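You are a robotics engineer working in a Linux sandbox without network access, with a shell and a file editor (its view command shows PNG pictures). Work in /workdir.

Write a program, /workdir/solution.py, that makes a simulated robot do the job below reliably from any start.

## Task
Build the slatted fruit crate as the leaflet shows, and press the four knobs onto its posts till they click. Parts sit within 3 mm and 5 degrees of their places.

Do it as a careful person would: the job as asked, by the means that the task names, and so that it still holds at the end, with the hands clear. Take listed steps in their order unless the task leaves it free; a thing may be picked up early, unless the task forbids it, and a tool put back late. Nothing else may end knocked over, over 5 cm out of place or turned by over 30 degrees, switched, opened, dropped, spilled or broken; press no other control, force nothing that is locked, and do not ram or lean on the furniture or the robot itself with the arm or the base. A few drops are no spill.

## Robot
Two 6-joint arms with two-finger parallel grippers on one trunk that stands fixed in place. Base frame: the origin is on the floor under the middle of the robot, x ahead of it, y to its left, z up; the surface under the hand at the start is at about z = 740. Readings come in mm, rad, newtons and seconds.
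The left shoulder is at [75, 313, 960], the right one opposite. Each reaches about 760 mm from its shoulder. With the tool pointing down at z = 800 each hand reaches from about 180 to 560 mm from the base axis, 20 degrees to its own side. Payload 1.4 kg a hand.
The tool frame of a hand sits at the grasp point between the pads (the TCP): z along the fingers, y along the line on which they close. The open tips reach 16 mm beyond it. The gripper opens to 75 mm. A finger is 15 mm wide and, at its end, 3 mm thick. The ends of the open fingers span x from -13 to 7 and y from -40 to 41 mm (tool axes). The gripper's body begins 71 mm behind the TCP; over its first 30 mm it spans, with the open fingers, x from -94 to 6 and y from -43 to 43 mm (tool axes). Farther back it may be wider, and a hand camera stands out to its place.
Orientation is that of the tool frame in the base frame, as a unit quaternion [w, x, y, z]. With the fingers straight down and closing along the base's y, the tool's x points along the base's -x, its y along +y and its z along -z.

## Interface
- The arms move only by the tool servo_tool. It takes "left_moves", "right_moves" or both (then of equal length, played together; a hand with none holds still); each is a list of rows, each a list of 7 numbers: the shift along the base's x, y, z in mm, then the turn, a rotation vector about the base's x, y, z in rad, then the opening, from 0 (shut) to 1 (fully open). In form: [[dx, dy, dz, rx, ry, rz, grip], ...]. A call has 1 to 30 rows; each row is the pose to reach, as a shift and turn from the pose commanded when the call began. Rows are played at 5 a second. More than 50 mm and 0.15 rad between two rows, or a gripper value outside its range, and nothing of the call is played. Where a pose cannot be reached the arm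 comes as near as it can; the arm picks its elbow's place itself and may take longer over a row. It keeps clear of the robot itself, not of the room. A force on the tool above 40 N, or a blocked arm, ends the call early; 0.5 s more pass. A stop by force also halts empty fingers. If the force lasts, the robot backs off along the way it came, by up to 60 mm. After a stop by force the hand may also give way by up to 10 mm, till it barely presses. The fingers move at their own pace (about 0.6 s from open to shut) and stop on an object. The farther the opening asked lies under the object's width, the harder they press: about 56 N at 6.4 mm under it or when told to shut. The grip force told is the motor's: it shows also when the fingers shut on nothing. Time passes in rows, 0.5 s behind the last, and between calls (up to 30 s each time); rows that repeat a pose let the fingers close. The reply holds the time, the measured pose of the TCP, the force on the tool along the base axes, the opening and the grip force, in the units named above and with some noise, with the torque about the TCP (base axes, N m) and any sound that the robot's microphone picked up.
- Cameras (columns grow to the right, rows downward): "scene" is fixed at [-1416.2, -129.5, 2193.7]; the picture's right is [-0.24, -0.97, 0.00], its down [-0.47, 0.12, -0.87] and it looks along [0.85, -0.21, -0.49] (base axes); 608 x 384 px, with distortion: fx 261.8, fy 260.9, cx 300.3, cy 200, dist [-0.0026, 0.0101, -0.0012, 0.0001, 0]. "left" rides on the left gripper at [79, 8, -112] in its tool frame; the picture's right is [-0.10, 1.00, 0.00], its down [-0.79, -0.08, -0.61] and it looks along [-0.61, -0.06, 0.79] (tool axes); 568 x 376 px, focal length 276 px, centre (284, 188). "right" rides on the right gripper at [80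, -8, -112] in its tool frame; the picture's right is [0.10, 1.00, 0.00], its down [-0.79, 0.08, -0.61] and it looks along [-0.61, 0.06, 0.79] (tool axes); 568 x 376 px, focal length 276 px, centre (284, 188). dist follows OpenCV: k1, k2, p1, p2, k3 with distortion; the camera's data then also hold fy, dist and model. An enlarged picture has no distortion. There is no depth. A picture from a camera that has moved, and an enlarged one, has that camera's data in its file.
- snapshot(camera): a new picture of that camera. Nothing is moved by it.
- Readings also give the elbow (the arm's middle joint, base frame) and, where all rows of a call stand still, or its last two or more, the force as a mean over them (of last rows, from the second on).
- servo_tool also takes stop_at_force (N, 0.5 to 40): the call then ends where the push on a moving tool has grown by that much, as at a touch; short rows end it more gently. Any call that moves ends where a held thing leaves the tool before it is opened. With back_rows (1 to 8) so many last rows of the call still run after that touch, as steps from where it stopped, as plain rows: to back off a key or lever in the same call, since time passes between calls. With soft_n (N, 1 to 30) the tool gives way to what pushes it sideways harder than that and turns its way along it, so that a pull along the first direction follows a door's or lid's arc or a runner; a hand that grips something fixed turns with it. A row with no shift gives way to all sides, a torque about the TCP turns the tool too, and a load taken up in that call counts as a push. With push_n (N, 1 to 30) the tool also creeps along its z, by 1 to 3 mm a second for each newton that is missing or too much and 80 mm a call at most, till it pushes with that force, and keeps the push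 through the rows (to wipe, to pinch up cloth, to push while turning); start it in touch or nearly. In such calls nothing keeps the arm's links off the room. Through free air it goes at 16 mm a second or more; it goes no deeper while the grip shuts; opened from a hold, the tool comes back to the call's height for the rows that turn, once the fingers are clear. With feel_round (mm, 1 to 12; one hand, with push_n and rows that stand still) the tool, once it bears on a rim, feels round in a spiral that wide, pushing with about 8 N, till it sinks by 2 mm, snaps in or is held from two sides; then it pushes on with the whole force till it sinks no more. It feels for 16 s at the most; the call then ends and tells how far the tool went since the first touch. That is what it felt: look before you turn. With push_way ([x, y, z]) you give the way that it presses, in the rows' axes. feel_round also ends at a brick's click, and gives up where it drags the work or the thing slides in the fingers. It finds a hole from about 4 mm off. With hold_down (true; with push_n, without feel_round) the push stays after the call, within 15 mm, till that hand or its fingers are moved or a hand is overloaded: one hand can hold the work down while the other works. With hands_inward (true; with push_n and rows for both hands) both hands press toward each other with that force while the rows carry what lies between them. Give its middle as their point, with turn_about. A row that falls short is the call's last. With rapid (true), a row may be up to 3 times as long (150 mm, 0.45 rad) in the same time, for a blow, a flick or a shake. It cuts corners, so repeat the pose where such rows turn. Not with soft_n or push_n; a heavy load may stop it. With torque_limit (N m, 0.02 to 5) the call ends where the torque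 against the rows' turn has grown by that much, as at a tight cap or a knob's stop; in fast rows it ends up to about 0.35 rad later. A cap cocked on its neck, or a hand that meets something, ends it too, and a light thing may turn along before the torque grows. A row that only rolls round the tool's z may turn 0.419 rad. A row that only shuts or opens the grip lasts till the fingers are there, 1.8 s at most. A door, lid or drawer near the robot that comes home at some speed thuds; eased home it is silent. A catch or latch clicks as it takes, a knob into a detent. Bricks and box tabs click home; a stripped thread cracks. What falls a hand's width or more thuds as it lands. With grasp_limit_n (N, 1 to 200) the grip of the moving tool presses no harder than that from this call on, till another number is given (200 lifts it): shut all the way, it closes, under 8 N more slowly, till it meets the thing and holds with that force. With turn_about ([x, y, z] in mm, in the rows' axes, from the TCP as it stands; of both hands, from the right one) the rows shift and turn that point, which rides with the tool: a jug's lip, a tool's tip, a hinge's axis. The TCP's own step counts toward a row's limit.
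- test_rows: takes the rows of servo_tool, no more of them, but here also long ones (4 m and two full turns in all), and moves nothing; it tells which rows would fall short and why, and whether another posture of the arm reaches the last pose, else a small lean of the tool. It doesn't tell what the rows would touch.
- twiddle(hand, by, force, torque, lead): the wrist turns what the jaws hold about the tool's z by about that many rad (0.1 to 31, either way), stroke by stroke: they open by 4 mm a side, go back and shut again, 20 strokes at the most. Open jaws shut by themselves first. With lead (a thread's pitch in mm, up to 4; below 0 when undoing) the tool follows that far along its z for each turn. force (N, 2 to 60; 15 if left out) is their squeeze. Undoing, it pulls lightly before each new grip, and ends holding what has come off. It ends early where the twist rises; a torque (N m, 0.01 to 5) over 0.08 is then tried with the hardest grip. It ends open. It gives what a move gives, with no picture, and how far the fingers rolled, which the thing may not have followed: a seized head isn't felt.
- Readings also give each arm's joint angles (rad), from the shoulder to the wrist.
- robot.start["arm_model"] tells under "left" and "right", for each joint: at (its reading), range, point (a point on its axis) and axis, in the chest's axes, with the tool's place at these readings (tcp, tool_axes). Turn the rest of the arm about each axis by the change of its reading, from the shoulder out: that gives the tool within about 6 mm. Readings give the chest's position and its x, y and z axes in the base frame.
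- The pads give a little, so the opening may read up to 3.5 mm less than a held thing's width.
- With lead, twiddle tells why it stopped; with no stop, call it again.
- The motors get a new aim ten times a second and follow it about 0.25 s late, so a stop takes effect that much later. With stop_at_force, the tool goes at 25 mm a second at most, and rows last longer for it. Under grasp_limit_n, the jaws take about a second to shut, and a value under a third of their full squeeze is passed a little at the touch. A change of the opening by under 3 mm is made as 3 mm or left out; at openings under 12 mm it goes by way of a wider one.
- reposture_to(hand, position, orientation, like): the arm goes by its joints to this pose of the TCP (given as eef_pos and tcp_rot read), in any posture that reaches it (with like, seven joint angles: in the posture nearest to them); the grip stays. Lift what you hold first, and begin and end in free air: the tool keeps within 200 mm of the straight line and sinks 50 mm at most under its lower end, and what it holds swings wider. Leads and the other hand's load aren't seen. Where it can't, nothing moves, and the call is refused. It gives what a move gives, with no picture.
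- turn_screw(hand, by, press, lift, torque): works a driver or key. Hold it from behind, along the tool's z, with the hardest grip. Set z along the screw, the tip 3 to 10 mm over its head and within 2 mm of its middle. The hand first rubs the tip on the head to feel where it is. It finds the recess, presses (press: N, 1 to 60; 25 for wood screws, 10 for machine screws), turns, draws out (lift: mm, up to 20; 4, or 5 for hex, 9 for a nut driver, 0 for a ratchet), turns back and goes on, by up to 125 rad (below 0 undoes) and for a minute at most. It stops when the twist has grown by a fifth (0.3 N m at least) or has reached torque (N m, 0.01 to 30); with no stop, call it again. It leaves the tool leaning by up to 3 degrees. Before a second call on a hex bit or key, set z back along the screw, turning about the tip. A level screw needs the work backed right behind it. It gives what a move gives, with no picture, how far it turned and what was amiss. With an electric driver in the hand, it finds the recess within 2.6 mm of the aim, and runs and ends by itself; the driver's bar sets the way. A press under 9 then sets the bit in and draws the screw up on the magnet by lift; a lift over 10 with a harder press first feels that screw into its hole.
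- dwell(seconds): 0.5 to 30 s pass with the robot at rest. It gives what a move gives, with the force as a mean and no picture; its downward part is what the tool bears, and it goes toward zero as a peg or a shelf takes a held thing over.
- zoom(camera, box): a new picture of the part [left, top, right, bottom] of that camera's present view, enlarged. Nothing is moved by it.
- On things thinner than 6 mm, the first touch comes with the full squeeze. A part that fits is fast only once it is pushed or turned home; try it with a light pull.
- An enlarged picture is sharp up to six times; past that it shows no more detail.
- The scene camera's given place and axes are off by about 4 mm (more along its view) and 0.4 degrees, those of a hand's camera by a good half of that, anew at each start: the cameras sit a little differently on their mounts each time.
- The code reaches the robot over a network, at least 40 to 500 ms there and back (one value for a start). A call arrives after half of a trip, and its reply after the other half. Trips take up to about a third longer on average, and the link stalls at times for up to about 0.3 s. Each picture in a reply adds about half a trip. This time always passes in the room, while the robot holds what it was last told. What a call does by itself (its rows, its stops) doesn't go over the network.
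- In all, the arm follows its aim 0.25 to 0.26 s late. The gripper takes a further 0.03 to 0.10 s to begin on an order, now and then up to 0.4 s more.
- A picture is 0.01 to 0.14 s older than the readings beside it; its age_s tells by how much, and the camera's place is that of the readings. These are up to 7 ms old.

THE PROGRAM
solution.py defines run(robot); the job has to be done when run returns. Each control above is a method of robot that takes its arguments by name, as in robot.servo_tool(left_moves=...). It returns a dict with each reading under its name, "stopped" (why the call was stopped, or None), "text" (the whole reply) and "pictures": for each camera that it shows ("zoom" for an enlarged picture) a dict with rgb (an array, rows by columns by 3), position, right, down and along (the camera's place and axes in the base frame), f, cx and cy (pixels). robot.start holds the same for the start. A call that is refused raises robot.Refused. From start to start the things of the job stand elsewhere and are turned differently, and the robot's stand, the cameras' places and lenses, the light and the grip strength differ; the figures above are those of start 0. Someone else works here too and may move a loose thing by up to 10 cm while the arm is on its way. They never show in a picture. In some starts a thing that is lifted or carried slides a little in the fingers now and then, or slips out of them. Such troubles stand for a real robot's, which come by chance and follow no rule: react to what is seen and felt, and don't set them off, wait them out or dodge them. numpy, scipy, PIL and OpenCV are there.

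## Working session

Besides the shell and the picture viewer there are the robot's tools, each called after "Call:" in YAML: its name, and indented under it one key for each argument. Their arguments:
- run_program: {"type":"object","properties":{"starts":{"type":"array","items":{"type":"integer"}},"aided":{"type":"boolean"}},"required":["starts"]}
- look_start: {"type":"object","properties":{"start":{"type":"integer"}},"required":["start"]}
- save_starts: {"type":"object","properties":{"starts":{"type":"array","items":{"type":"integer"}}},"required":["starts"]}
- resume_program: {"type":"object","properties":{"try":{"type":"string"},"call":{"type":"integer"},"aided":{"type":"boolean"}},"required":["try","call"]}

Start 0 reads:
time_s: 0.0
left_eef_pos: [233.6, 489.8, 991.5]
left_tcp_rot: [-0.001, -0.001, 1.0, 0.005]
left_wrist_force: [0.0, 0.4, 0.0]
left_moment: [0.01, 0.01, -0.03]
left_opening: 74.9
left_gripper_force: 0.0
left_joint angles: [-0.712, 0.058, 0.0, 1.719, 1.358, 1.58, -0.71]
left_elbow: [86.9, 323.1, 1224.1]
right_eef_pos: [317.6, -103.4, 970.2]
right_tcp_rot: [0.0, -0.001, 1.0, 0.003]
right_wrist_force: [0.1, 0.5, 0.4]
right_moment: [-0.01, 0.01, -0.04]
right_opening: 74.9
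right_gripper_force: 0.1
right_joint angles: [0.576, 0.335, 0.0, 1.471, 1.332, 1.566, 0.574]
right_elbow: [150.0, -242.0, 1209.1]
chest position: [-0.1, -0.1, 959.9]
chest axes: [[1.0, 0.0, 0.0], [0.0, 1.0, 0.0], [0.0, 0.0, 1.0]]
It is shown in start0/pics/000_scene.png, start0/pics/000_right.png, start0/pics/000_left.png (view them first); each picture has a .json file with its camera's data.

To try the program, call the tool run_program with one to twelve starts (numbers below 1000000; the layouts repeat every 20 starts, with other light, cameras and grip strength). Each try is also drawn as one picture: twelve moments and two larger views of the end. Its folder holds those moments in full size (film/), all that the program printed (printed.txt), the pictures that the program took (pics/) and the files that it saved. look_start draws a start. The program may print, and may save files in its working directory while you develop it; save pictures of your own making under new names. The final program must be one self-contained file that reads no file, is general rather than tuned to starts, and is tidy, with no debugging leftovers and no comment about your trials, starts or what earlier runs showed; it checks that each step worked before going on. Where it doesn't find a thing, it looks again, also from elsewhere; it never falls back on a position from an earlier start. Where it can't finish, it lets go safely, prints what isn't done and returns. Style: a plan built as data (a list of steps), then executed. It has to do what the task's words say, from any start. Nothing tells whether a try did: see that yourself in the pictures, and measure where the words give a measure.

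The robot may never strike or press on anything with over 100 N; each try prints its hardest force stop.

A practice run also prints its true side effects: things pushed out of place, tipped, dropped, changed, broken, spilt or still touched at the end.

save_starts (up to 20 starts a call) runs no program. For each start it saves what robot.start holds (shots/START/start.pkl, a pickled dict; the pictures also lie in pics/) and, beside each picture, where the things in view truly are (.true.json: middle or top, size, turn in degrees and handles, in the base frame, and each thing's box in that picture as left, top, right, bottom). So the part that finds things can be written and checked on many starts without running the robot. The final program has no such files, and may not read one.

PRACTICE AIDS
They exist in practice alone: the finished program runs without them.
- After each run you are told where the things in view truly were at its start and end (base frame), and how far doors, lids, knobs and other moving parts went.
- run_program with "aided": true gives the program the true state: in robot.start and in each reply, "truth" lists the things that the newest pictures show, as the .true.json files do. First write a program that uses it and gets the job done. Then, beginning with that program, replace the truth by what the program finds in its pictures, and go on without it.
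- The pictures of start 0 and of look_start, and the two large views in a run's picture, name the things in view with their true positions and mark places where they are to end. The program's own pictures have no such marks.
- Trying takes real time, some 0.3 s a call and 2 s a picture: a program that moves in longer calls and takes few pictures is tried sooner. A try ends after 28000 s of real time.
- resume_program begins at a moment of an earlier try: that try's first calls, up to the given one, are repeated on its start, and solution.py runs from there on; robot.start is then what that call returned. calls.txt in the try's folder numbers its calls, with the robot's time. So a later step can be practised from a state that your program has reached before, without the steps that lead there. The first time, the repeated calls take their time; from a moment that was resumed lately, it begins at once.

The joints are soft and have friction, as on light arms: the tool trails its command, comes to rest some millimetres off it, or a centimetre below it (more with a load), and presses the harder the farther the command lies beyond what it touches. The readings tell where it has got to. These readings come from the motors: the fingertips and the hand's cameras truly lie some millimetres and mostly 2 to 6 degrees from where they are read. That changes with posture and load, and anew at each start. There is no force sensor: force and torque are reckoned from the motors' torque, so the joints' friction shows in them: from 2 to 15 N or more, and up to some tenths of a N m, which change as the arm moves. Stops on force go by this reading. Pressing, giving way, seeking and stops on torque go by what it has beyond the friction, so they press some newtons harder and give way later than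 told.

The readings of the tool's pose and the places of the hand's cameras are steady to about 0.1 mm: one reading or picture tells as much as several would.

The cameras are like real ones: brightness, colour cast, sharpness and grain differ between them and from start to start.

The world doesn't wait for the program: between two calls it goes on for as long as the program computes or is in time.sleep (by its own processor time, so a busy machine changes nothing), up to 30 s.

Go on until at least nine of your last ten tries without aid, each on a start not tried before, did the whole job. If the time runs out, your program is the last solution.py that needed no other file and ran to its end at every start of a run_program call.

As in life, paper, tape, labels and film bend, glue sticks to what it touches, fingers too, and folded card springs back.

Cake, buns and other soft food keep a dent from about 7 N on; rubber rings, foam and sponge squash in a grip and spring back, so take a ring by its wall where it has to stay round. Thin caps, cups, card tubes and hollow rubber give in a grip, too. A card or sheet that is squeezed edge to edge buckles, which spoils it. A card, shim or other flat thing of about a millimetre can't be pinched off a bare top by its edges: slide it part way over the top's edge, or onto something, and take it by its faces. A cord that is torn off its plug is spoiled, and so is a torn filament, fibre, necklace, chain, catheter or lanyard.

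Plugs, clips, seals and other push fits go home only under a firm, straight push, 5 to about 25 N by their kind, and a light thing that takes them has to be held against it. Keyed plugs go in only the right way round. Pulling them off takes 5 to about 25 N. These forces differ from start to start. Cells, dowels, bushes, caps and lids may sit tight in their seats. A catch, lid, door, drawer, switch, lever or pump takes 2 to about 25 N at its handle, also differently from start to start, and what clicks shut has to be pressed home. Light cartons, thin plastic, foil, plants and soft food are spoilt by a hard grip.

```bash
cd /workdir; ls -laR . | head -50; for f in start0/pics/*.json; do echo $f; cat $f; echo; done; nproc; free -g; python3 -V
```

```text
.:
total 16
drwxr-xr-x  4 agent agent 4096 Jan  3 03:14 .
drwxr-xr-x 22 root  root  4096 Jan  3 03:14 ..
drwxr-xr-x  2 agent agent 4096 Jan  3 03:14 pics
drwxr-xr-x  3 agent agent 4096 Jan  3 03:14 start0

./pics:
total 8
drwxr-xr-x 2 agent agent 4096 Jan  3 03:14 .
drwxr-xr-x 4 agent agent 4096 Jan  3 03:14 ..

./start0:
total 12
drwxr-xr-x 3 agent agent 4096 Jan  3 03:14 .
drwxr-xr-x 4 agent agent 4096 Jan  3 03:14 ..
drwxr-xr-x 2 agent agent 4096 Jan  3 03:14 pics

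./start0/pics:
total 984
drwxr-xr-x 2 agent agent   4096 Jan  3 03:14 .
drwxr-xr-x 3 agent agent   4096 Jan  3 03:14 ..
-rw-r--r-- 1 agent agent    196 Jan  1  1970 000_left.json
-rw-r--r-- 1 agent agent 269329 Jan  1  1970 000_left.png
-rw-r--r-- 1 agent agent    196 Jan  1  1970 000_right.json
-rw-r--r-- 1 agent agent 340271 Jan  1  1970 000_right.png
-rw-r--r-- 1 agent agent    277 Jan  1  1970 000_scene.json
-rw-r--r-- 1 agent agent 369164 Jan  1  1970 000_scene.png
start0/pics/000_left.json
{"position": [153.9, 496.3, 1104.6], "right": [0.095, 0.9954, 0.0088], "down": [0.7883, -0.0807, 0.6099], "along": [0.6079, -0.0511, -0.7924], "f": 275.8, "cx": 284.0, "cy": 188.0, "age_s": 0.114}
start0/pics/000_right.json
{"position": [237.5, -112.4, 1081.9], "right": [-0.0993, 0.995, 0.0052], "down": [0.7868, 0.0753, 0.6126], "along": [0.6091, 0.0649, -0.7904], "f": 275.8, "cx": 284.0, "cy": 188.0, "age_s": 0.131}
start0/pics/000_scene.json
{"position": [-1416.2, -129.5, 2193.7], "right": [-0.2407, -0.9706, 0.0], "down": [-0.472, 0.117, -0.8738], "along": [0.8481, -0.2103, -0.4863], "f": 261.8, "cx": 300.3, "cy": 200.0, "fy": 260.9, "dist": [-0.0026, 0.0101, -0.0012, 0.0001, 0], "model": "radial", "age_s": 0.124}
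2
               total        used        free      shared  buff/cache   available
Mem:               3           0           3           0           0           3
Swap:              0           0           0
Python 3.13.15
```

View /workdir/start0/pics/000_scene.png

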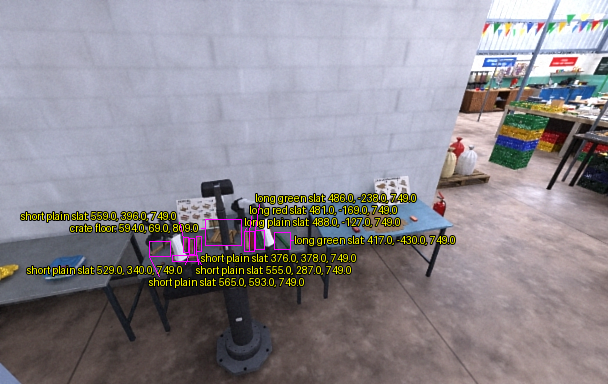

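View /workdir/start0/pics/000_right.png

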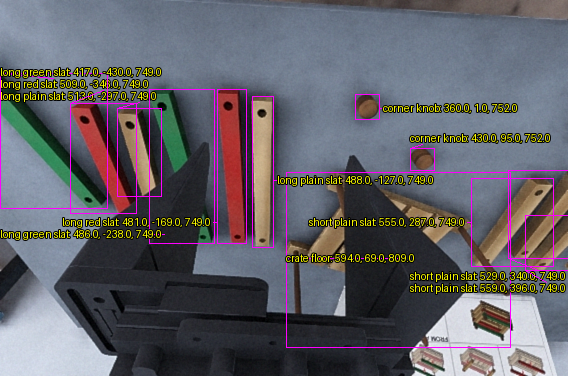

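View /workdir/start0/pics/000_left.png

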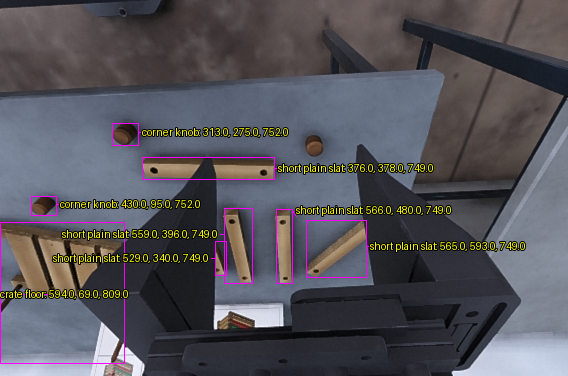

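Call:
save_starts:
  starts: [0,1,2,3,4,5,6,7,8,9,10,11,12,13,14,15,16,17,18,19]

```text
shots/0: start.pkl, pics/000_scene.true.json, pics/000_right.true.json, pics/000_left.true.json
shots/1: start.pkl, pics/000_scene.true.json, pics/000_right.true.json, pics/000_left.true.json
shots/2: start.pkl, pics/000_scene.true.json, pics/000_right.true.json, pics/000_left.true.json
shots/3: start.pkl, pics/000_scene.true.json, pics/000_right.true.json, pics/000_left.true.json
shots/4: start.pkl, pics/000_scene.true.json, pics/000_right.true.json, pics/000_left.true.json
shots/5: start.pkl, pics/000_scene.true.json, pics/000_right.true.json, pics/000_left.true.json
shots/6: start.pkl, pics/000_scene.true.json, pics/000_right.true.json, pics/000_left.true.json
shots/7: start.pkl, pics/000_scene.true.json, pics/000_right.true.json, pics/000_left.true.json
shots/8: start.pkl, pics/000_scene.true.json, pics/000_right.true.json, pics/000_left.true.json
shots/9: start.pkl, pics/000_scene.true.json, pics/000_right.true.json, pics/000_left.true.json
shots/10: start.pkl, pics/000_scene.true.json, pics/000_right.true.json, pics/000_left.true.json
shots/11: start.pkl, pics/000_scene.true.json, pics/000_right.true.json, pics/000_left.true.json
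shots/12: start.pkl, pics/000_scene.true.json, pics/000_right.true.json, pics/000_left.true.json
shots/13: start.pkl, pics/000_scene.true.json, pics/000_right.true.json, pics/000_left.true.json
shots/14: start.pkl, pics/000_scene.true.json, pics/000_right.true.json, pics/000_left.true.json
shots/15: start.pkl, pics/000_scene.true.json, pics/000_right.true.json, pics/000_left.true.json
shots/16: start.pkl, pics/000_scene.true.json, pics/000_right.true.json, pics/000_left.true.json
shots/17: start.pkl, pics/000_scene.true.json, pics/000_right.true.json, pics/000_left.true.json
shots/18: start.pkl, pics/000_scene.true.json, pics/000_right.true.json, pics/000_left.true.json
shots/19: start.pkl, pics/000_scene.true.json, pics/000_right.true.json, pics/000_left.true.json
```

Call:
look_start:
  start: 1

```text
time_s: 0.0
left_eef_pos: [336.1, 206.6, 970.3]
left_tcp_rot: [0.0, 0.0, 1.0, -0.002]
left_wrist_force: [-0.2, -0.2, 0.3]
left_moment: [0.01, 0.02, -0.01]
left_opening: 75.1
left_gripper_force: 0.0
left_joint angles: [0.283, 0.234, 0.0, 1.602, 1.306, 1.567, 0.281]
left_elbow: [138.0, 277.0, 1216.9]
right_eef_pos: [268.3, -448.5, 1018.8]
right_tcp_rot: [0.0, 0.002, 1.0, -0.004]
right_wrist_force: [0.5, -0.4, -0.1]
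right_moment: [0.01, 0.02, 0.01]
right_opening: 75.1
right_gripper_force: 0.1
right_joint angles: [-0.529, 0.084, 0.0, 1.585, 1.47, 1.578, -0.525]
right_elbow: [96.0, -321.0, 1222.9]
chest position: [-0.2, -0.1, 960.0]
chest axes: [[1.0, 0.0004, 0.0], [-0.0004, 1.0, 0.0], [0.0, 0.0, 1.0]]
head pan, tilt: [0.042, 1.026]
pictures: runs/002_start1/pics/000_scene.png, runs/002_start1/pics/000_right.png, runs/002_start1/pics/000_left.png
```

```bash
cd /workdir; ls -R shots/0 runs; cat shots/0/pics/000_scene.true.json; echo; cat shots/0/pics/000_right.true.json; echo; python3 -c "
import pickle
d=pickle.load(open('shots/0/start.pkl','rb'))
for k,v in d.items():
    if k=='pictures':
        for c,p in v.items(): print(c,{a:(b if a!='rgb' else b.shape) for a,b in p.items()})
    else: print(k,':',v)
"; pip list 2>/dev/null
```

```text
runs:
002_start1

runs/002_start1:
pics

runs/002_start1/pics:
000_left.json
000_left.png
000_right.json
000_right.png
000_scene.json
000_scene.png

shots/0:
pics
start.pkl

shots/0/pics:
000_left.json
000_left.png
000_left.true.json
000_right.json
000_right.png
000_right.true.json
000_scene.json
000_scene.png
000_scene.true.json
{"time_s": 0.0, "things": [{"name": "crate floor", "centre": [594.0, 69.0, 809.0], "size": [260.0, 184.0, 139.0], "yaw": -109.0, "tilt": 0, "foot_top_z": [740.0, 879.0], "box": [205, 219, 241, 245]}, {"name": "short plain slat", "centre": [376.0, 378.0, 749.0], "size": [190.0, 24.0, 18.0], "yaw": -95.0, "tilt": 0, "foot_top_z": [740.0, 758.0], "box": [172, 255, 197, 261]}, {"name": "short plain slat", "centre": [555.0, 287.0, 749.0], "size": [190.0, 24.0, 18.0], "yaw": 0.0, "tilt": 0, "foot_top_z": [740.0, 758.0], "box": [196, 236, 201, 251]}, {"name": "long plain slat", "centre": [513.0, -297.0, 749.0], "size": [260.0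, 24.0, 18.0], "yaw": -1.0, "tilt": 0, "foot_top_z": [740.0, 758.0]}, {"name": "long plain slat", "centre": [488.0, -127.0, 749.0], "size": [260.0, 24.0, 18.0], "yaw": 0.0, "tilt": 0, "foot_top_z": [740.0, 758.0], "box": [244, 231, 249, 251]}, {"name": "short plain slat", "centre": [529.0, 340.0, 749.0], "size": [190.0, 24.0, 18.0], "yaw": 3.0, "tilt": 0, "foot_top_z": [740.0, 758.0], "box": [189, 238, 194, 254]}, {"name": "short plain slat", "centre": [559.0, 396.0, 749.0], "size": [190.0, 24.0, 18.0], "yaw": 0.0, "tilt": 0, "foot_top_z": [740.0, 758.0], "box": [183, 237, 188, 252]}, {"name": "long red slat", "centre": [481.0, -169.0, 749.0], "size": [260.0, 24.0, 18.0], "yaw": 0.0, "tilt": 0, "foot_top_z": [740.0, 758.0], "box": [249, 231, 254, 251]}, {"name": "long red slat", "centre": [509.0, -346.0, 749.0], "size": [260.0, 24.0, 18.0], "yaw": 2.0, "tilt": 0, "foot_top_z": [740.0, 758.0]}, {"name": "short plain slat", "centre": [566.0, 480.0, 749.0], "size": [190.0, 24.0, 18.0], "yaw": -1.0, "tilt": 0, "foot_top_z": [740.0, 758.0]}, {"name": "short plain slat", "centre": [565.0, 593.0, 749.0], "size": [190.0, 24.0, 18.0], "yaw": 140.0, "tilt": 0, "foot_top_z": [740.0, 758.0], "box": [149, 241, 170, 256]}, {"name": "long green slat", "centre": [417.0, -430.0, 749.0], "size": [260.0, 24.0, 18.0], "yaw": -162.0, "tilt": 0, "foot_top_z": [740.0, 758.0], "box": [274, 232, 290, 249]}, {"name": "long green slat", "centre": [486.0, -238.0, 749.0], "size": [260.0, 24.0, 18.0], "yaw": 5.0, "tilt": 0, "foot_top_z": [740.0, 758.0], "box": [255, 230, 264, 249]}, {"name": "corner knob", "centre": [360.0, 1.0, 752.0], "size": [24.0, 24.0, 24.0], "yaw": 163.0, "tilt": 0, "foot_top_z": [740.0, 764.0]}, {"name": "corner knob", "centre": [313.0, 275.0, 752.0], "size": [24.0, 24.0, 24.0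], "yaw": -84.0, "tilt": 0, "foot_top_z": [740.0, 764.0]}, {"name": "corner knob", "centre": [430.0, 95.0, 752.0], "size": [24.0, 24.0, 24.0], "yaw": 60.0, "tilt": 0, "foot_top_z": [740.0, 764.0]}]}
{"time_s": 0.0, "things": [{"name": "crate floor", "centre": [594.0, 69.0, 809.0], "size": [260.0, 184.0, 139.0], "yaw": -109.0, "tilt": 0, "foot_top_z": [740.0, 879.0], "box": [286, 172, 510, 347]}, {"name": "short plain slat", "centre": [376.0, 378.0, 749.0], "size": [190.0, 24.0, 18.0], "yaw": -95.0, "tilt": 0, "foot_top_z": [740.0, 758.0]}, {"name": "short plain slat", "centre": [555.0, 287.0, 749.0], "size": [190.0, 24.0, 18.0], "yaw": 0.0, "tilt": 0, "foot_top_z": [740.0, 758.0], "box": [471, 178, 553, 266]}, {"name": "long plain slat", "centre": [513.0, -297.0, 749.0], "size": [260.0, 24.0, 18.0], "yaw": -1.0, "tilt": 0, "foot_top_z": [740.0, 758.0], "box": [117, 108, 161, 196]}, {"name": "long plain slat", "centre": [488.0, -127.0, 749.0], "size": [260.0, 24.0, 18.0], "yaw": 0.0, "tilt": 0, "foot_top_z": [740.0, 758.0], "box": [252, 96, 273, 247]}, {"name": "short plain slat", "centre": [529.0, 340.0, 749.0], "size": [190.0, 24.0, 18.0], "yaw": 3.0, "tilt": 0, "foot_top_z": [740.0, 758.0], "box": [508, 170, 568, 258]}, {"name": "short plain slat", "centre": [559.0, 396.0, 749.0], "size": [190.0, 24.0, 18.0], "yaw": 0.0, "tilt": 0, "foot_top_z": [740.0, 758.0], "box": [525, 215, 568, 270]}, {"name": "long red slat", "centre": [481.0, -169.0, 749.0], "size": [260.0, 24.0, 18.0], "yaw": 0.0, "tilt": 0, "foot_top_z": [740.0, 758.0], "box": [217, 89, 246, 243]}, {"name": "long red slat", "centre": [509.0, -346.0, 749.0], "size": [260.0, 24.0, 18.0], "yaw": 2.0, "tilt": 0, "foot_top_z": [740.0, 758.0], "box": [70, 103, 136, 213]}, {"name": "short plain slat", "centre": [566.0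, 480.0, 749.0], "size": [190.0, 24.0, 18.0], "yaw": -1.0, "tilt": 0, "foot_top_z": [740.0, 758.0]}, {"name": "short plain slat", "centre": [565.0, 593.0, 749.0], "size": [190.0, 24.0, 18.0], "yaw": 140.0, "tilt": 0, "foot_top_z": [740.0, 758.0]}, {"name": "long green slat", "centre": [417.0, -430.0, 749.0], "size": [260.0, 24.0, 18.0], "yaw": -162.0, "tilt": 0, "foot_top_z": [740.0, 758.0], "box": [0, 73, 107, 208]}, {"name": "long green slat", "centre": [486.0, -238.0, 749.0], "size": [260.0, 24.0, 18.0], "yaw": 5.0, "tilt": 0, "foot_top_z": [740.0, 758.0], "box": [149, 89, 214, 243]}, {"name": "corner knob", "centre": [360.0, 1.0, 752.0], "size": [24.0, 24.0, 24.0], "yaw": 163.0, "tilt": 0, "foot_top_z": [740.0, 764.0], "box": [355, 94, 379, 119]}, {"name": "corner knob", "centre": [313.0, 275.0, 752.0], "size": [24.0, 24.0, 24.0], "yaw": -84.0, "tilt": 0, "foot_top_z": [740.0, 764.0]}, {"name": "corner knob", "centre": [430.0, 95.0, 752.0], "size": [24.0, 24.0, 24.0], "yaw": 60.0, "tilt": 0, "foot_top_z": [740.0, 764.0], "box": [410, 148, 434, 170]}]}
stopped : None
text : time_s: 0.0
left_eef_pos: [233.6, 489.8, 991.5]
left_tcp_rot: [-0.001, -0.001, 1.0, 0.005]
left_wrist_force: [0.0, 0.4, 0.0]
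left_moment: [0.01, 0.01, -0.03]
left_opening: 74.9
left_gripper_force: 0.0
left_joint angles: [-0.712, 0.058, 0.0, 1.719, 1.358, 1.58, -0.71]
left_elbow: [86.9, 323.1, 1224.1]
right_eef_pos: [317.6, -103.4, 970.2]
right_tcp_rot: [0.0, -0.001, 1.0, 0.003]
right_wrist_force: [0.1, 0.5, 0.4]
right_moment: [-0.01, 0.01, -0.04]
right_opening: 74.9
right_gripper_force: 0.1
right_joint angles: [0.576, 0.335, 0.0, 1.471, 1.332, 1.566, 0.574]
right_elbow: [150.0, -242.0, 1209.1]
chest position: [-0.1, -0.1, 959.9]
chest axes: [[1.0, 0.0, 0.0], [0.0, 1.0, 0.0], [0.0, 0.0, 1.0]]
time_s : 0.0
left_eef_pos : [233.6, 489.8, 991.5]
left_tcp_rot : [-0.001, -0.001, 1.0, 0.005]
left_wrist_force : [0.0, 0.4, 0.0]
left_moment : [0.01, 0.01, -0.03]
left_opening : 74.9
left_gripper_force : 0.0
left_joint angles : [-0.712, 0.058, 0.0, 1.719, 1.358, 1.58, -0.71]
left_elbow : [86.9, 323.1, 1224.1]
right_eef_pos : [317.6, -103.4, 970.2]
right_tcp_rot : [0.0, -0.001, 1.0, 0.003]
right_wrist_force : [0.1, 0.5, 0.4]
right_moment : [-0.01, 0.01, -0.04]
right_opening : 74.9
right_gripper_force : 0.1
right_joint angles : [0.576, 0.335, 0.0, 1.471, 1.332, 1.566, 0.574]
right_elbow : [150.0, -242.0, 1209.1]
chest position : [-0.1, -0.1, 959.9]
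chest axes : [[1.0, 0.0, 0.0], [0.0, 1.0, 0.0], [0.0, 0.0, 1.0]]
scene {'position': array([-1416.2,  -129.5,  2193.7]), 'right': array([-0.2407, -0.9706,  0.    ]), 'down': array([-0.472 ,  0.117 , -0.8738]), 'along': array([ 0.8481, -0.2103, -0.4863]), 'f': 261.8, 'cx': 300.3, 'cy': 200.0, 'fy': 260.9, 'dist': array([-0.0026,  0.0101, -0.0012,  0.0001,  0.    ]), 'model': 'radial', 'age_s': 0.124, 'rgb': (384, 608, 3)}
right {'position': array([ 237.5, -112.4, 1081.9]), 'right': array([-0.0993,  0.995 ,  0.0052]), 'down': array([0.7868, 0.0753, 0.6126]), 'along': array([ 0.6091,  0.0649, -0.7904]), 'f': 275.8, 'cx': 284.0, 'cy': 188.0, 'age_s': 0.131, 'rgb': (376, 568, 3)}
left {'position': array([ 153.9,  496.3, 1104.6]), 'right': array([0.095 , 0.9954, 0.0088]), 'down': array([ 0.7883, -0.0807,  0.6099]), 'along': array([ 0.6079, -0.0511, -0.7924]), 'f': 275.8, 'cx': 284.0, 'cy': 188.0, 'age_s': 0.114, 'rgb': (376, 568, 3)}
arm_model : {'left': {'at': [-0.71279, 0.05847, 0.0, 1.72002, 1.35804, 1.57935, -0.71052], 'range': [[-2.58309, 3.01942], [-1.53589, 2.05949], [0.0, 0.0], [0.03491, 3.05433], [-1.53589, 1.53589], [0.03491, 3.10669], [-2.05949, 2.05949]], 'point': [[60.0, 300.0, -40.9], [75.1, 313.1, 0.0], [75.1, 313.1, 0.0], [86.8, 323.1, 263.5], [277.6, 488.0, 271.8], [307.7, 514.1, 198.0], [277.8, 488.6, 162.5]], 'axis': [[0.0, 0.0, -1.0], [-0.6539, 0.7566, 0.0], [0.0, 0.0, 0.0], [-0.6539, 0.7566, 0.0], [-0.6539, 0.7566, 0.0], [0.7566, 0.6539, 0.0051], [0.0017, -0.0098, 1.0]], 'slides': [False, False, False, False, False, False, False], 'tcp': [233.5, 489.8, 31.5], 'tool_axes': [[-1.0, -0.0023, 0.0016], [-0.0023, 1.0, 0.0098], [-0.0017, 0.0098, -1.0]]}, 'right': {'at': [0.57578, 0.33493, 0.0, 1.47079, 1.33204, 1.56573, 0.57386], 'range': [[-2.58309, 3.01942], [-1.53589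, 2.05949], [0.0, 0.0], [0.03491, 3.05433], [-1.53589, 1.53589], [0.03491, 3.10669], [-2.05949, 2.05949]], 'point': [[60.0, -300.0, -40.9], [76.8, -289.1, 0.0], [76.8, -289.1, 0.0], [149.6, -241.8, 249.3], [361.1, -104.5, 250.6], [394.5, -82.9, 176.8], [361.4, -104.2, 141.3]], 'axis': [[0.0, 0.0, 1.0], [-0.5444, 0.8388, 0.0], [0.0, 0.0, 0.0], [-0.5444, 0.8388, 0.0], [-0.5444, 0.8388, 0.0], [-0.8388, -0.5444, -0.0038], [0.0004, 0.0062, -1.0]], 'slides': [False, False, False, False, False, False, False], 'tcp': [317.5, -103.4, 10.3], 'tool_axes': [[-1.0, -0.0018, -0.0004], [-0.0018, 1.0, 0.0062], [0.0004, 0.0062, -1.0]]}}
```

View /workdir/runs/002_start1/pics/000_left.png

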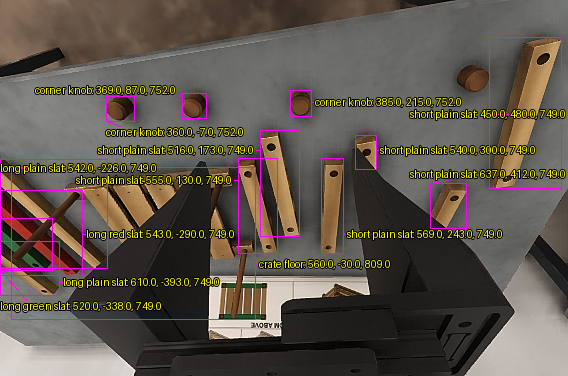

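View /workdir/runs/002_start1/pics/000_right.png

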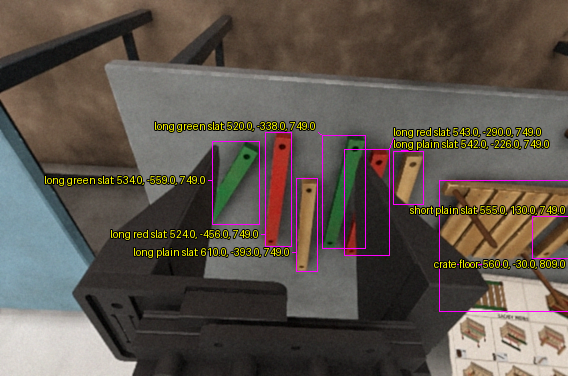

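View /workdir/dev/layouts.png

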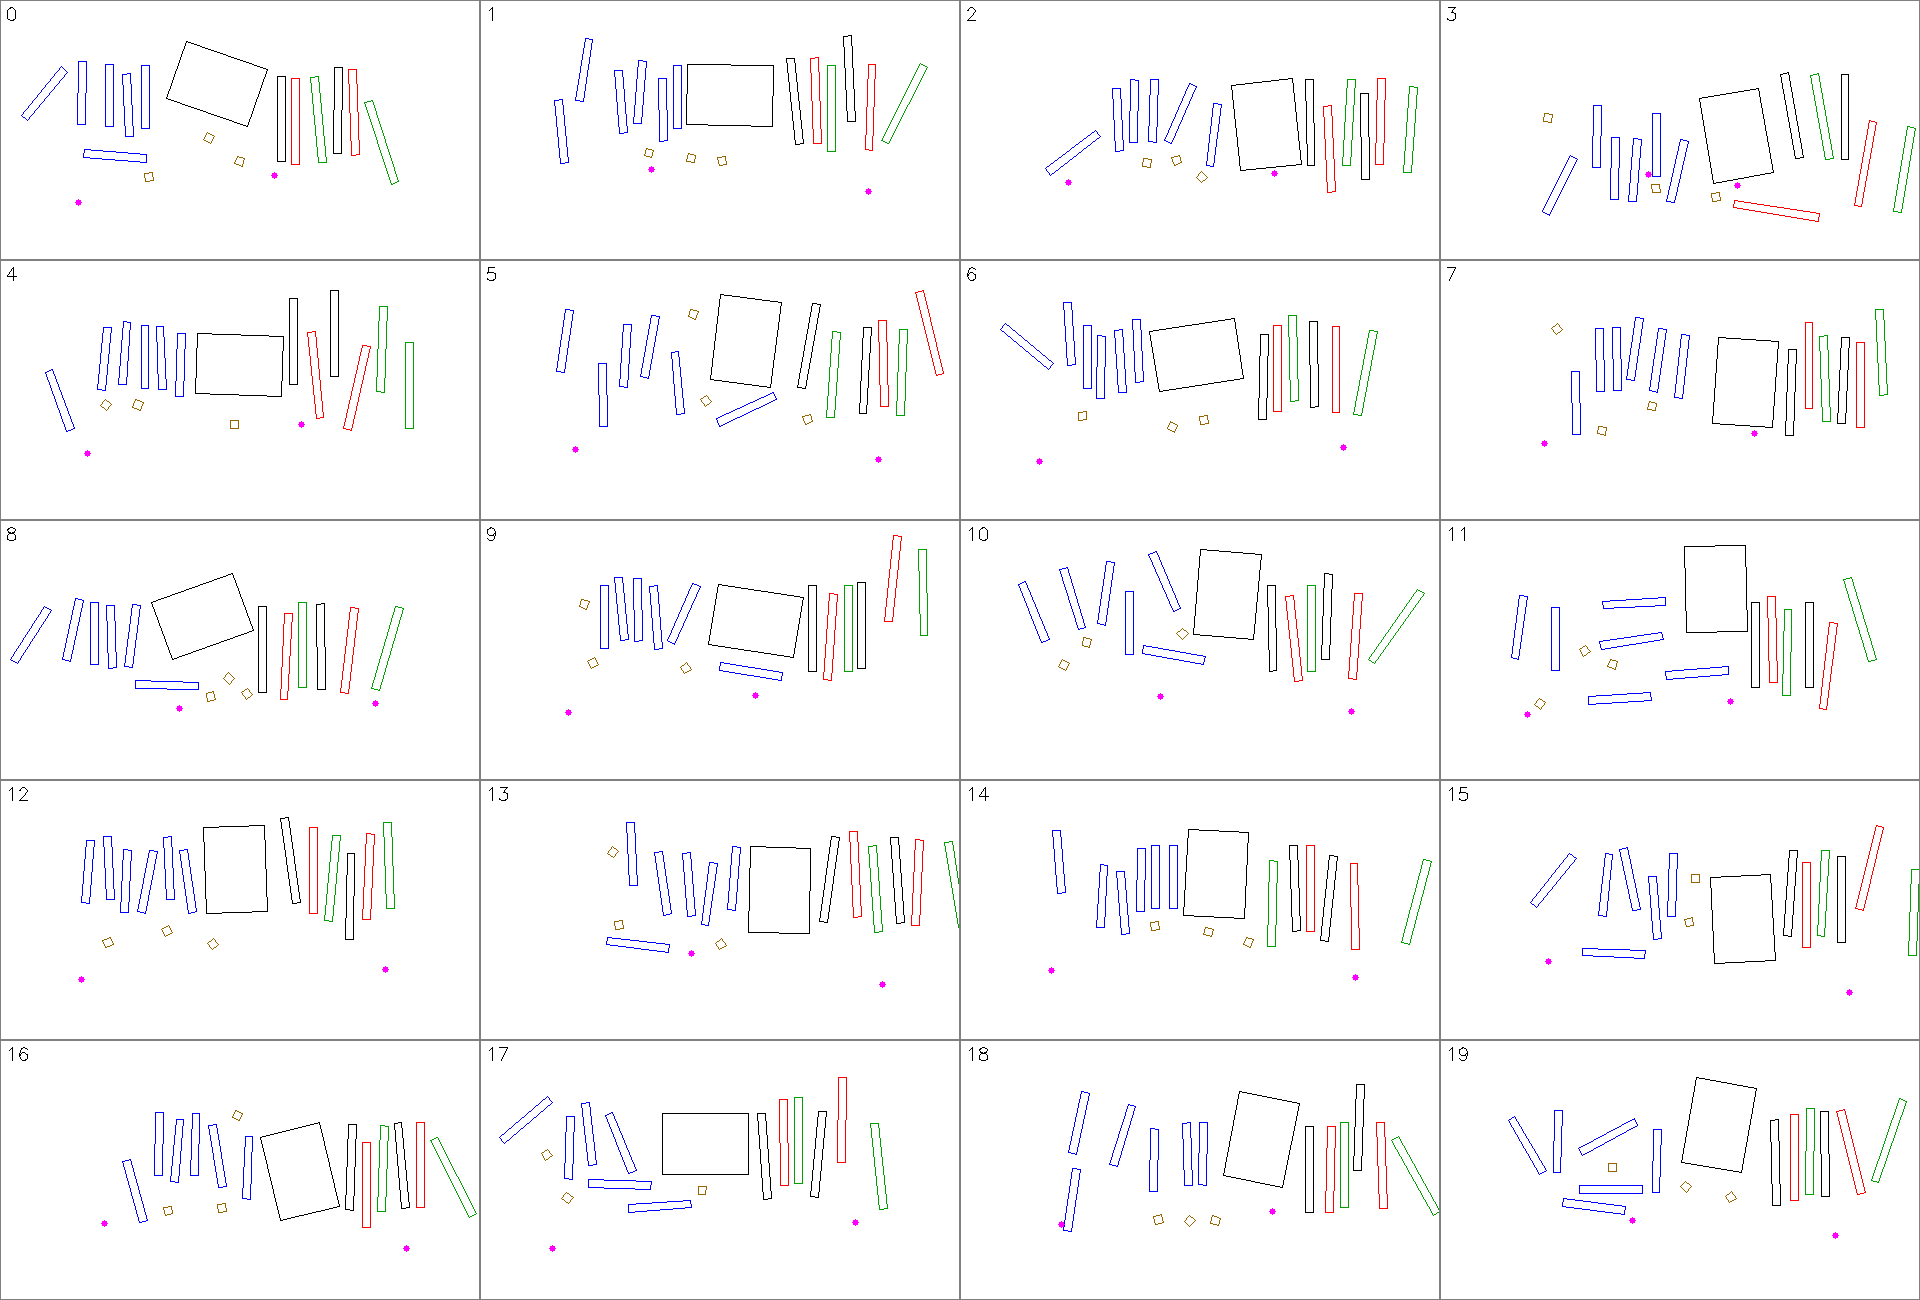

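```bash
cd /workdir; cat > dev/tile.py <<'E'
import sys,cv2,numpy as np
def tile(files,out,cols,scale=1.0):
    ims=[cv2.imread(f) if isinstance(f,str) else f for f in files]
    ims=[cv2.resize(i,None,fx=scale,fy=scale,interpolation=cv2.INTER_CUBIC if scale>1 else cv2.INTER_AREA) for i in ims]
    h=max(i.shape[0] for i in ims);w=max(i.shape[1] for i in ims)
    rows=(len(ims)+cols-1)//cols
    o=np.zeros((rows*h,cols*w,3),np.uint8)
    for k,i in enumerate(ims): o[k//cols*h:k//cols*h+i.shape[0],k%cols*w:k%cols*w+i.shape[1]]=i
    cv2.imwrite(out,o)
if __name__=='__main__':
    tile(sys.argv[4:],sys.argv[1],int(sys.argv[2]),float(sys.argv[3]))
E
python3 dev/tile.py dev/t.png 4 0.85 $(for s in 2 3 4 5 6 7 8 9 10 11; do echo shots/$s/pics/000_left.png shots/$s/pics/000_right.png; done)
cat > solution.py <<'E'
import numpy as np, pickle
from scipy.spatial.transform import Rotation as Rot
def run(robot):
    r=robot.zoom(camera='scene',box=[130,170,330,296])
    r=robot.zoom(camera='scene',box=[160,185,260,248])
    print(r['text'])
    print({k:v for k,v in r['pictures']['zoom'].items() if k!='rgb'}, r['pictures']['zoom']['rgb'].shape)
    # lift the left hand and tilt
    rows=[[150*t,-150*t,60*t,0,-0.5*t,0,1] for t in np.linspace(0.125,1,8)]
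    print(robot.test_rows(left_moves=rows)['text'])
    r=robot.servo_tool(left_moves=rows)
    print(r['text'], r.keys(), r['pictures'].keys())
    r=robot.snapshot(camera='left')
    print(r['text'])
E
```

```text
(no output)
```

View /workdir/dev/t.png

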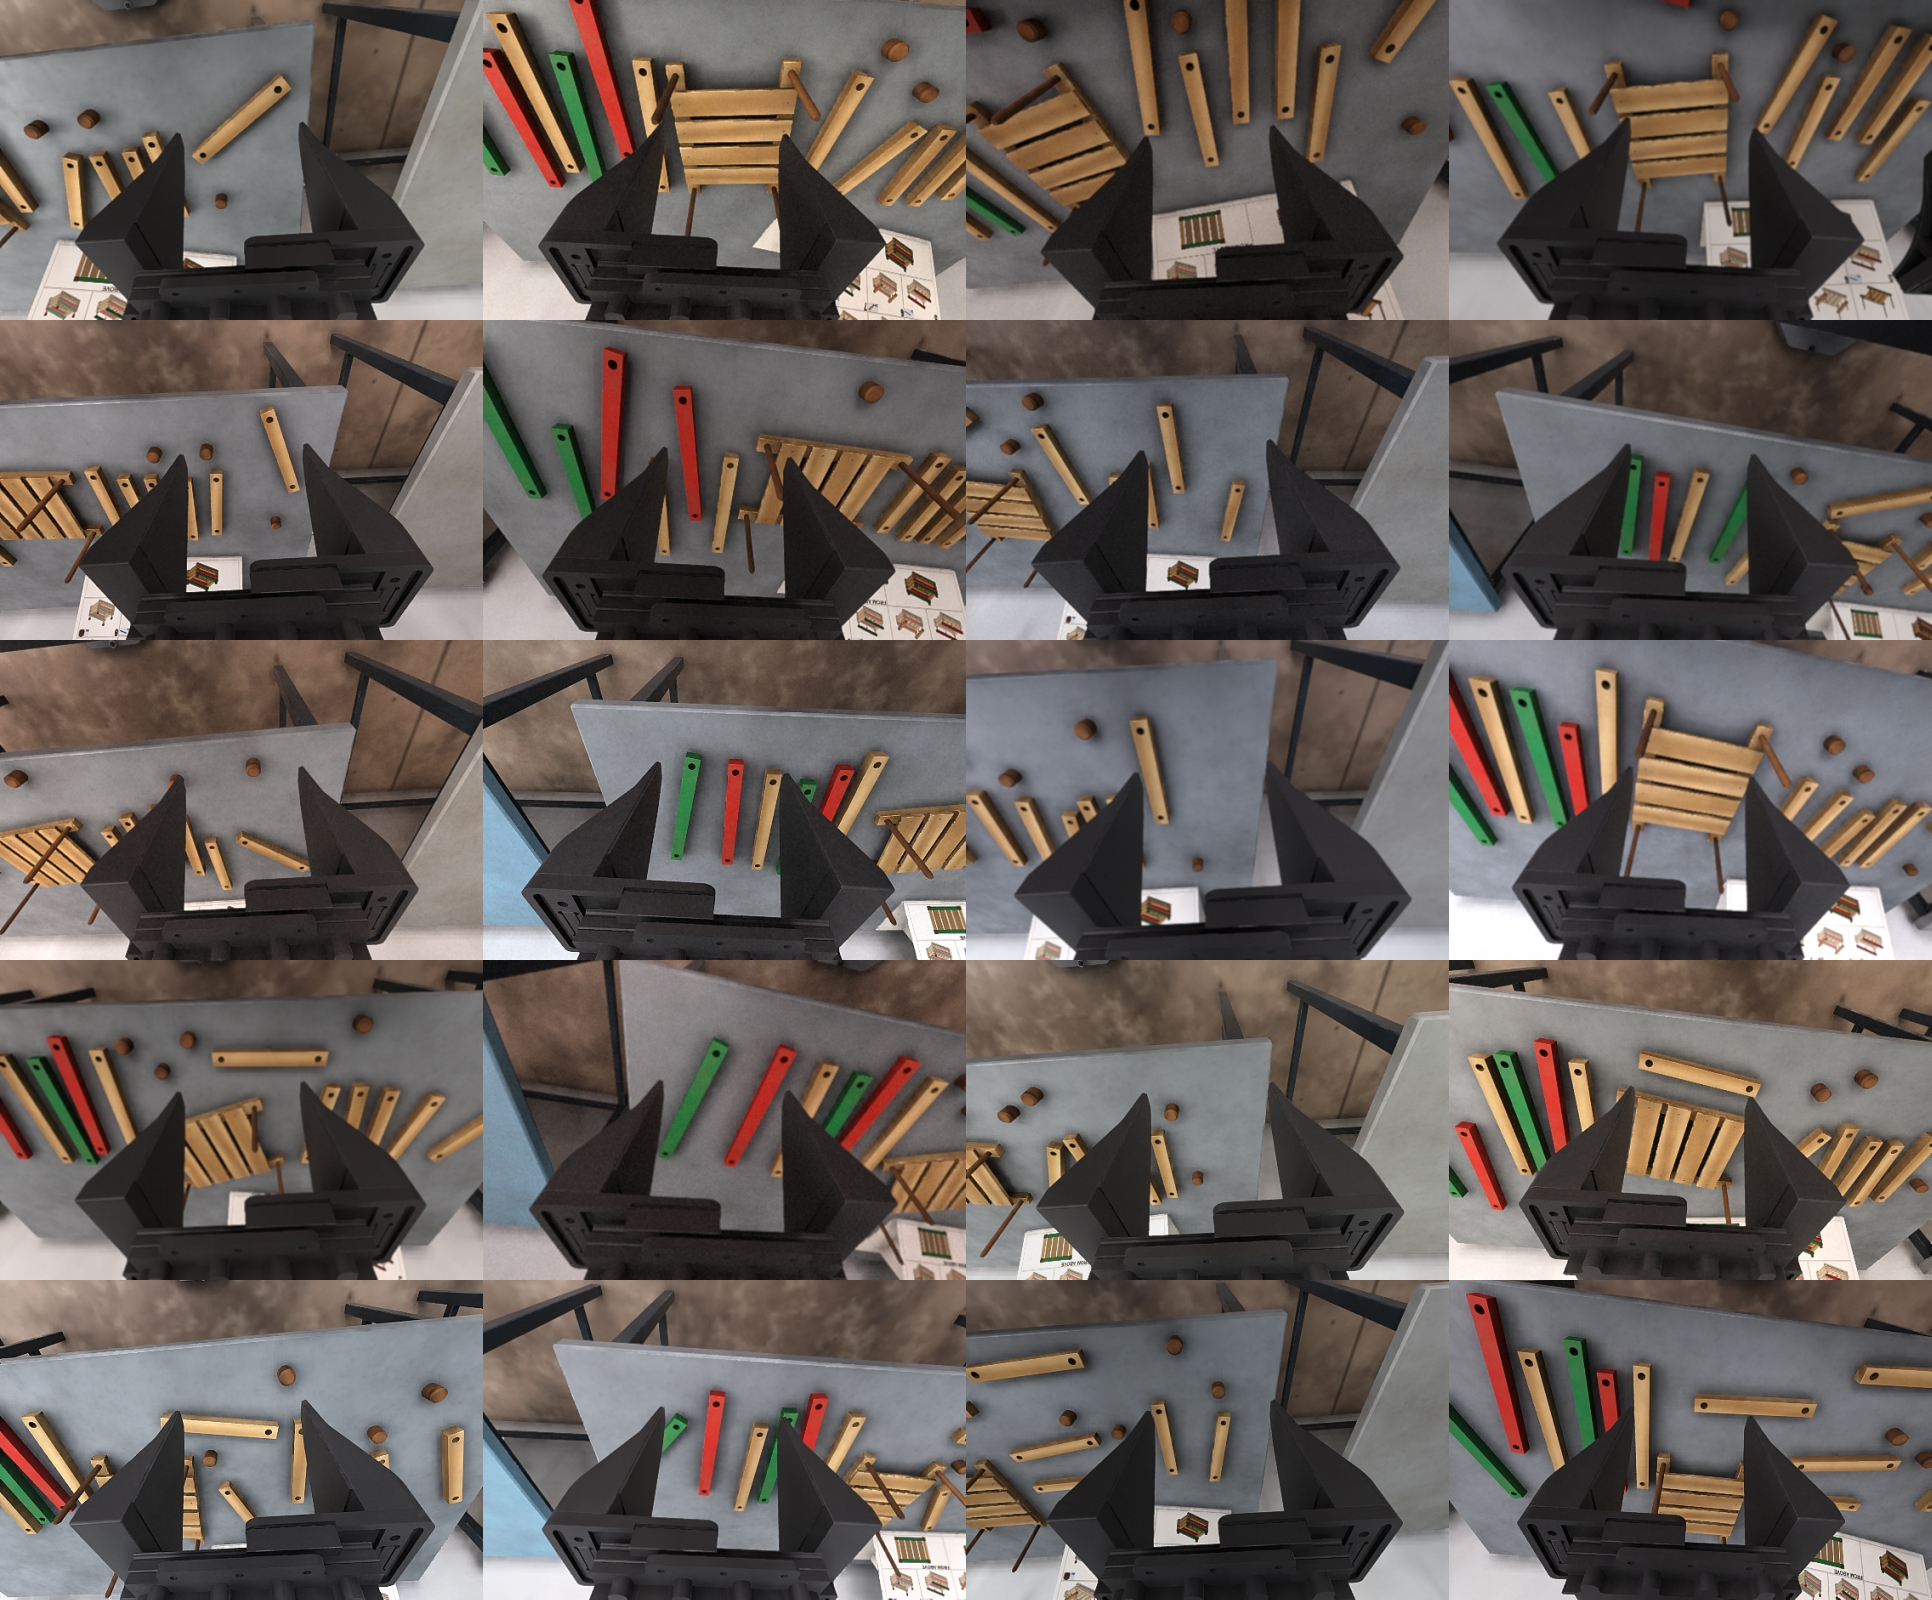

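Call:
run_program:
  starts: [0]
  aided: true

```text
start 0: the program ran to its end; ended at 4 s after 5 calls; force stops 0; side effects: none; picture: runs/003_start0/film.png
truly, at the start (base frame, mm): crate floor middle [594.0, 69.0, 809.0], turned -109.0 degrees; short plain slat middle [376.0, 378.0, 749.0], turned -95.0 degrees; short plain slat middle [555.0, 287.0, 749.0], turned 0.0 degrees; long plain slat middle [513.0, -297.0, 749.0], turned -1.0 degrees; long plain slat middle [488.0, -127.0, 749.0], turned 0.0 degrees; short plain slat middle [529.0, 340.0, 749.0], turned 3.0 degrees; short plain slat middle [559.0, 396.0, 749.0], turned 0.0 degrees; long red slat middle [481.0, -169.0, 749.0], turned 0.0 degrees; long red slat middle [509.0, -346.0, 749.0], turned 2.0 degrees; short plain slat middle [566.0, 480.0, 749.0], turned -1.0 degrees; short plain slat middle [565.0, 593.0, 749.0], turned 140.0 degrees; long green slat middle [417.0, -430.0, 749.0], turned -162.0 degrees; long green slat middle [486.0, -238.0, 749.0], turned 5.0 degrees; corner knob middle [360.0, 1.0, 752.0], turned 163.0 degrees; corner knob middle [313.0, 275.0, 752.0], turned -84.0 degrees; corner knob middle [430.0, 95.0, 752.0], turned 60.0 degrees
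truly, at the end (base frame, mm): crate floor middle [594.0, 69.0, 809.0], turned -109.0 degrees; short plain slat middle [376.0, 378.0, 749.0], turned -95.0 degrees; short plain slat middle [555.0, 287.0, 749.0], turned 0.0 degrees; long plain slat middle [513.0, -297.0, 749.0], turned -1.0 degrees; long plain slat middle [488.0, -127.0, 749.0], turned 0.0 degrees; short plain slat middle [529.0, 340.0, 749.0], turned 3.0 degrees; short plain slat middle [559.0, 396.0, 749.0], turned 0.0 degrees; long red slat middle [481.0, -169.0, 749.0], turned 0.0 degrees; long red slat middle [509.0, -346.0, 749.0], turned 2.0 degrees; short plain slat middle [566.0, 480.0, 749.0], turned -1.0 degrees; short plain slat middle [565.0, 593.0, 749.0], turned 140.0 degrees; long green slat middle [417.0, -430.0, 749.0], turned -162.0 degrees; long green slat middle [486.0, -238.0, 749.0], turned 5.0 degrees; corner knob middle [360.0, 1.0, 752.0], turned 163.0 degrees; corner knob middle [430.0, 95.0, 752.0], turned 60.0 degrees
6.07 times; it has an f, cx and cy of its own
{'position': array([-1416.2,  -129.5,  2193.7]), 'right': array([-0.2407, -0.9706,  0.    ]), 'down': array([-0.472 ,  0.117 , -0.8738]), 'along': array([ 0.8481, -0.2103, -0.4863]), 'f': 1588.8, 'cx': 851.8, 'cy': 90.9, 'age_s': 0.12} (384, 608, 3)
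every row is in reach
time_s: 3.4
left_eef_pos: [383.6, 340.6, 1052.0]
left_tcp_rot: [0.246, 0.001, 0.969, 0.003]
left_wrist_force: [-4.2, -0.6, -3.8]
left_moment: [0.02, -0.11, -0.04]
left_opening: 74.9
left_gripper_force: 0.0
left_joint angles: [-0.14, -0.054, 0.0, 1.623, 1.079, 1.51, -0.126]
left_elbow: [66.1, 301.0, 1224.0]
right_eef_pos: [317.5, -103.3, 970.2]
right_tcp_rot: [0.0, -0.001, 1.0, 0.003]
right_wrist_force: [0.5, -0.1, -0.6]
right_moment: [0.0, 0.0, 0.03]
right_opening: 74.9
right_gripper_force: 0.0
right_joint angles: [0.576, 0.335, 0.0, 1.471, 1.332, 1.566, 0.574]
right_elbow: [150.0, -242.0, 1209.1]
left joints allow a turn about the tool's z of: [1.92, -2.269]
chest position: [-0.1, -0.1, 959.9]
chest axes: [[1.0, 0.0, 0.0], [0.0, 1.0, 0.0], [0.0, 0.0, 1.0]] dict_keys(['stopped', 'text', 'time_s', 'left_eef_pos', 'left_tcp_rot', 'left_wrist_force', 'left_moment', 'left_opening', 'left_gripper_force', 'left_joint angles', 'left_elbow', 'right_eef_pos', 'right_tcp_rot', 'right_wrist_force', 'right_moment', 'right_opening', 'right_gripper_force', 'right_joint angles', 'right_elbow', "left joints allow a turn about the tool's z of", 'chest position', 'chest axes', 'truth', 'pictures']) dict_keys([])
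taken
```

```bash
cd /workdir; ls -R runs/003_start0; cat runs/003_start0/calls.txt; python3 dev/tile.py dev/t.png 2 1.5 runs/003_start0/pics/*.png
```

```text
runs/003_start0:
calls.txt
film
film.png
pics
printed.txt
solution.py

runs/003_start0/film:
00_0s.png
01_0s.png
02_0s.png
03_0s.png
04_0s.png
05_0s.png
06_4s.png
07_4s.png
08_4s.png
09_4s.png
10_4s.png
11_4s.png

runs/003_start0/pics:
000_left.json
000_left.png
000_right.json
000_right.png
000_scene.json
000_scene.png
001_zoom.json
001_zoom.png
002_zoom.json
002_zoom.png
005_left.json
005_left.png
1 0.2 s zoom
2 0.6 s zoom
3 1.0 s test_rows
4 3.4 s servo_tool
5 3.7 s snapshot
```

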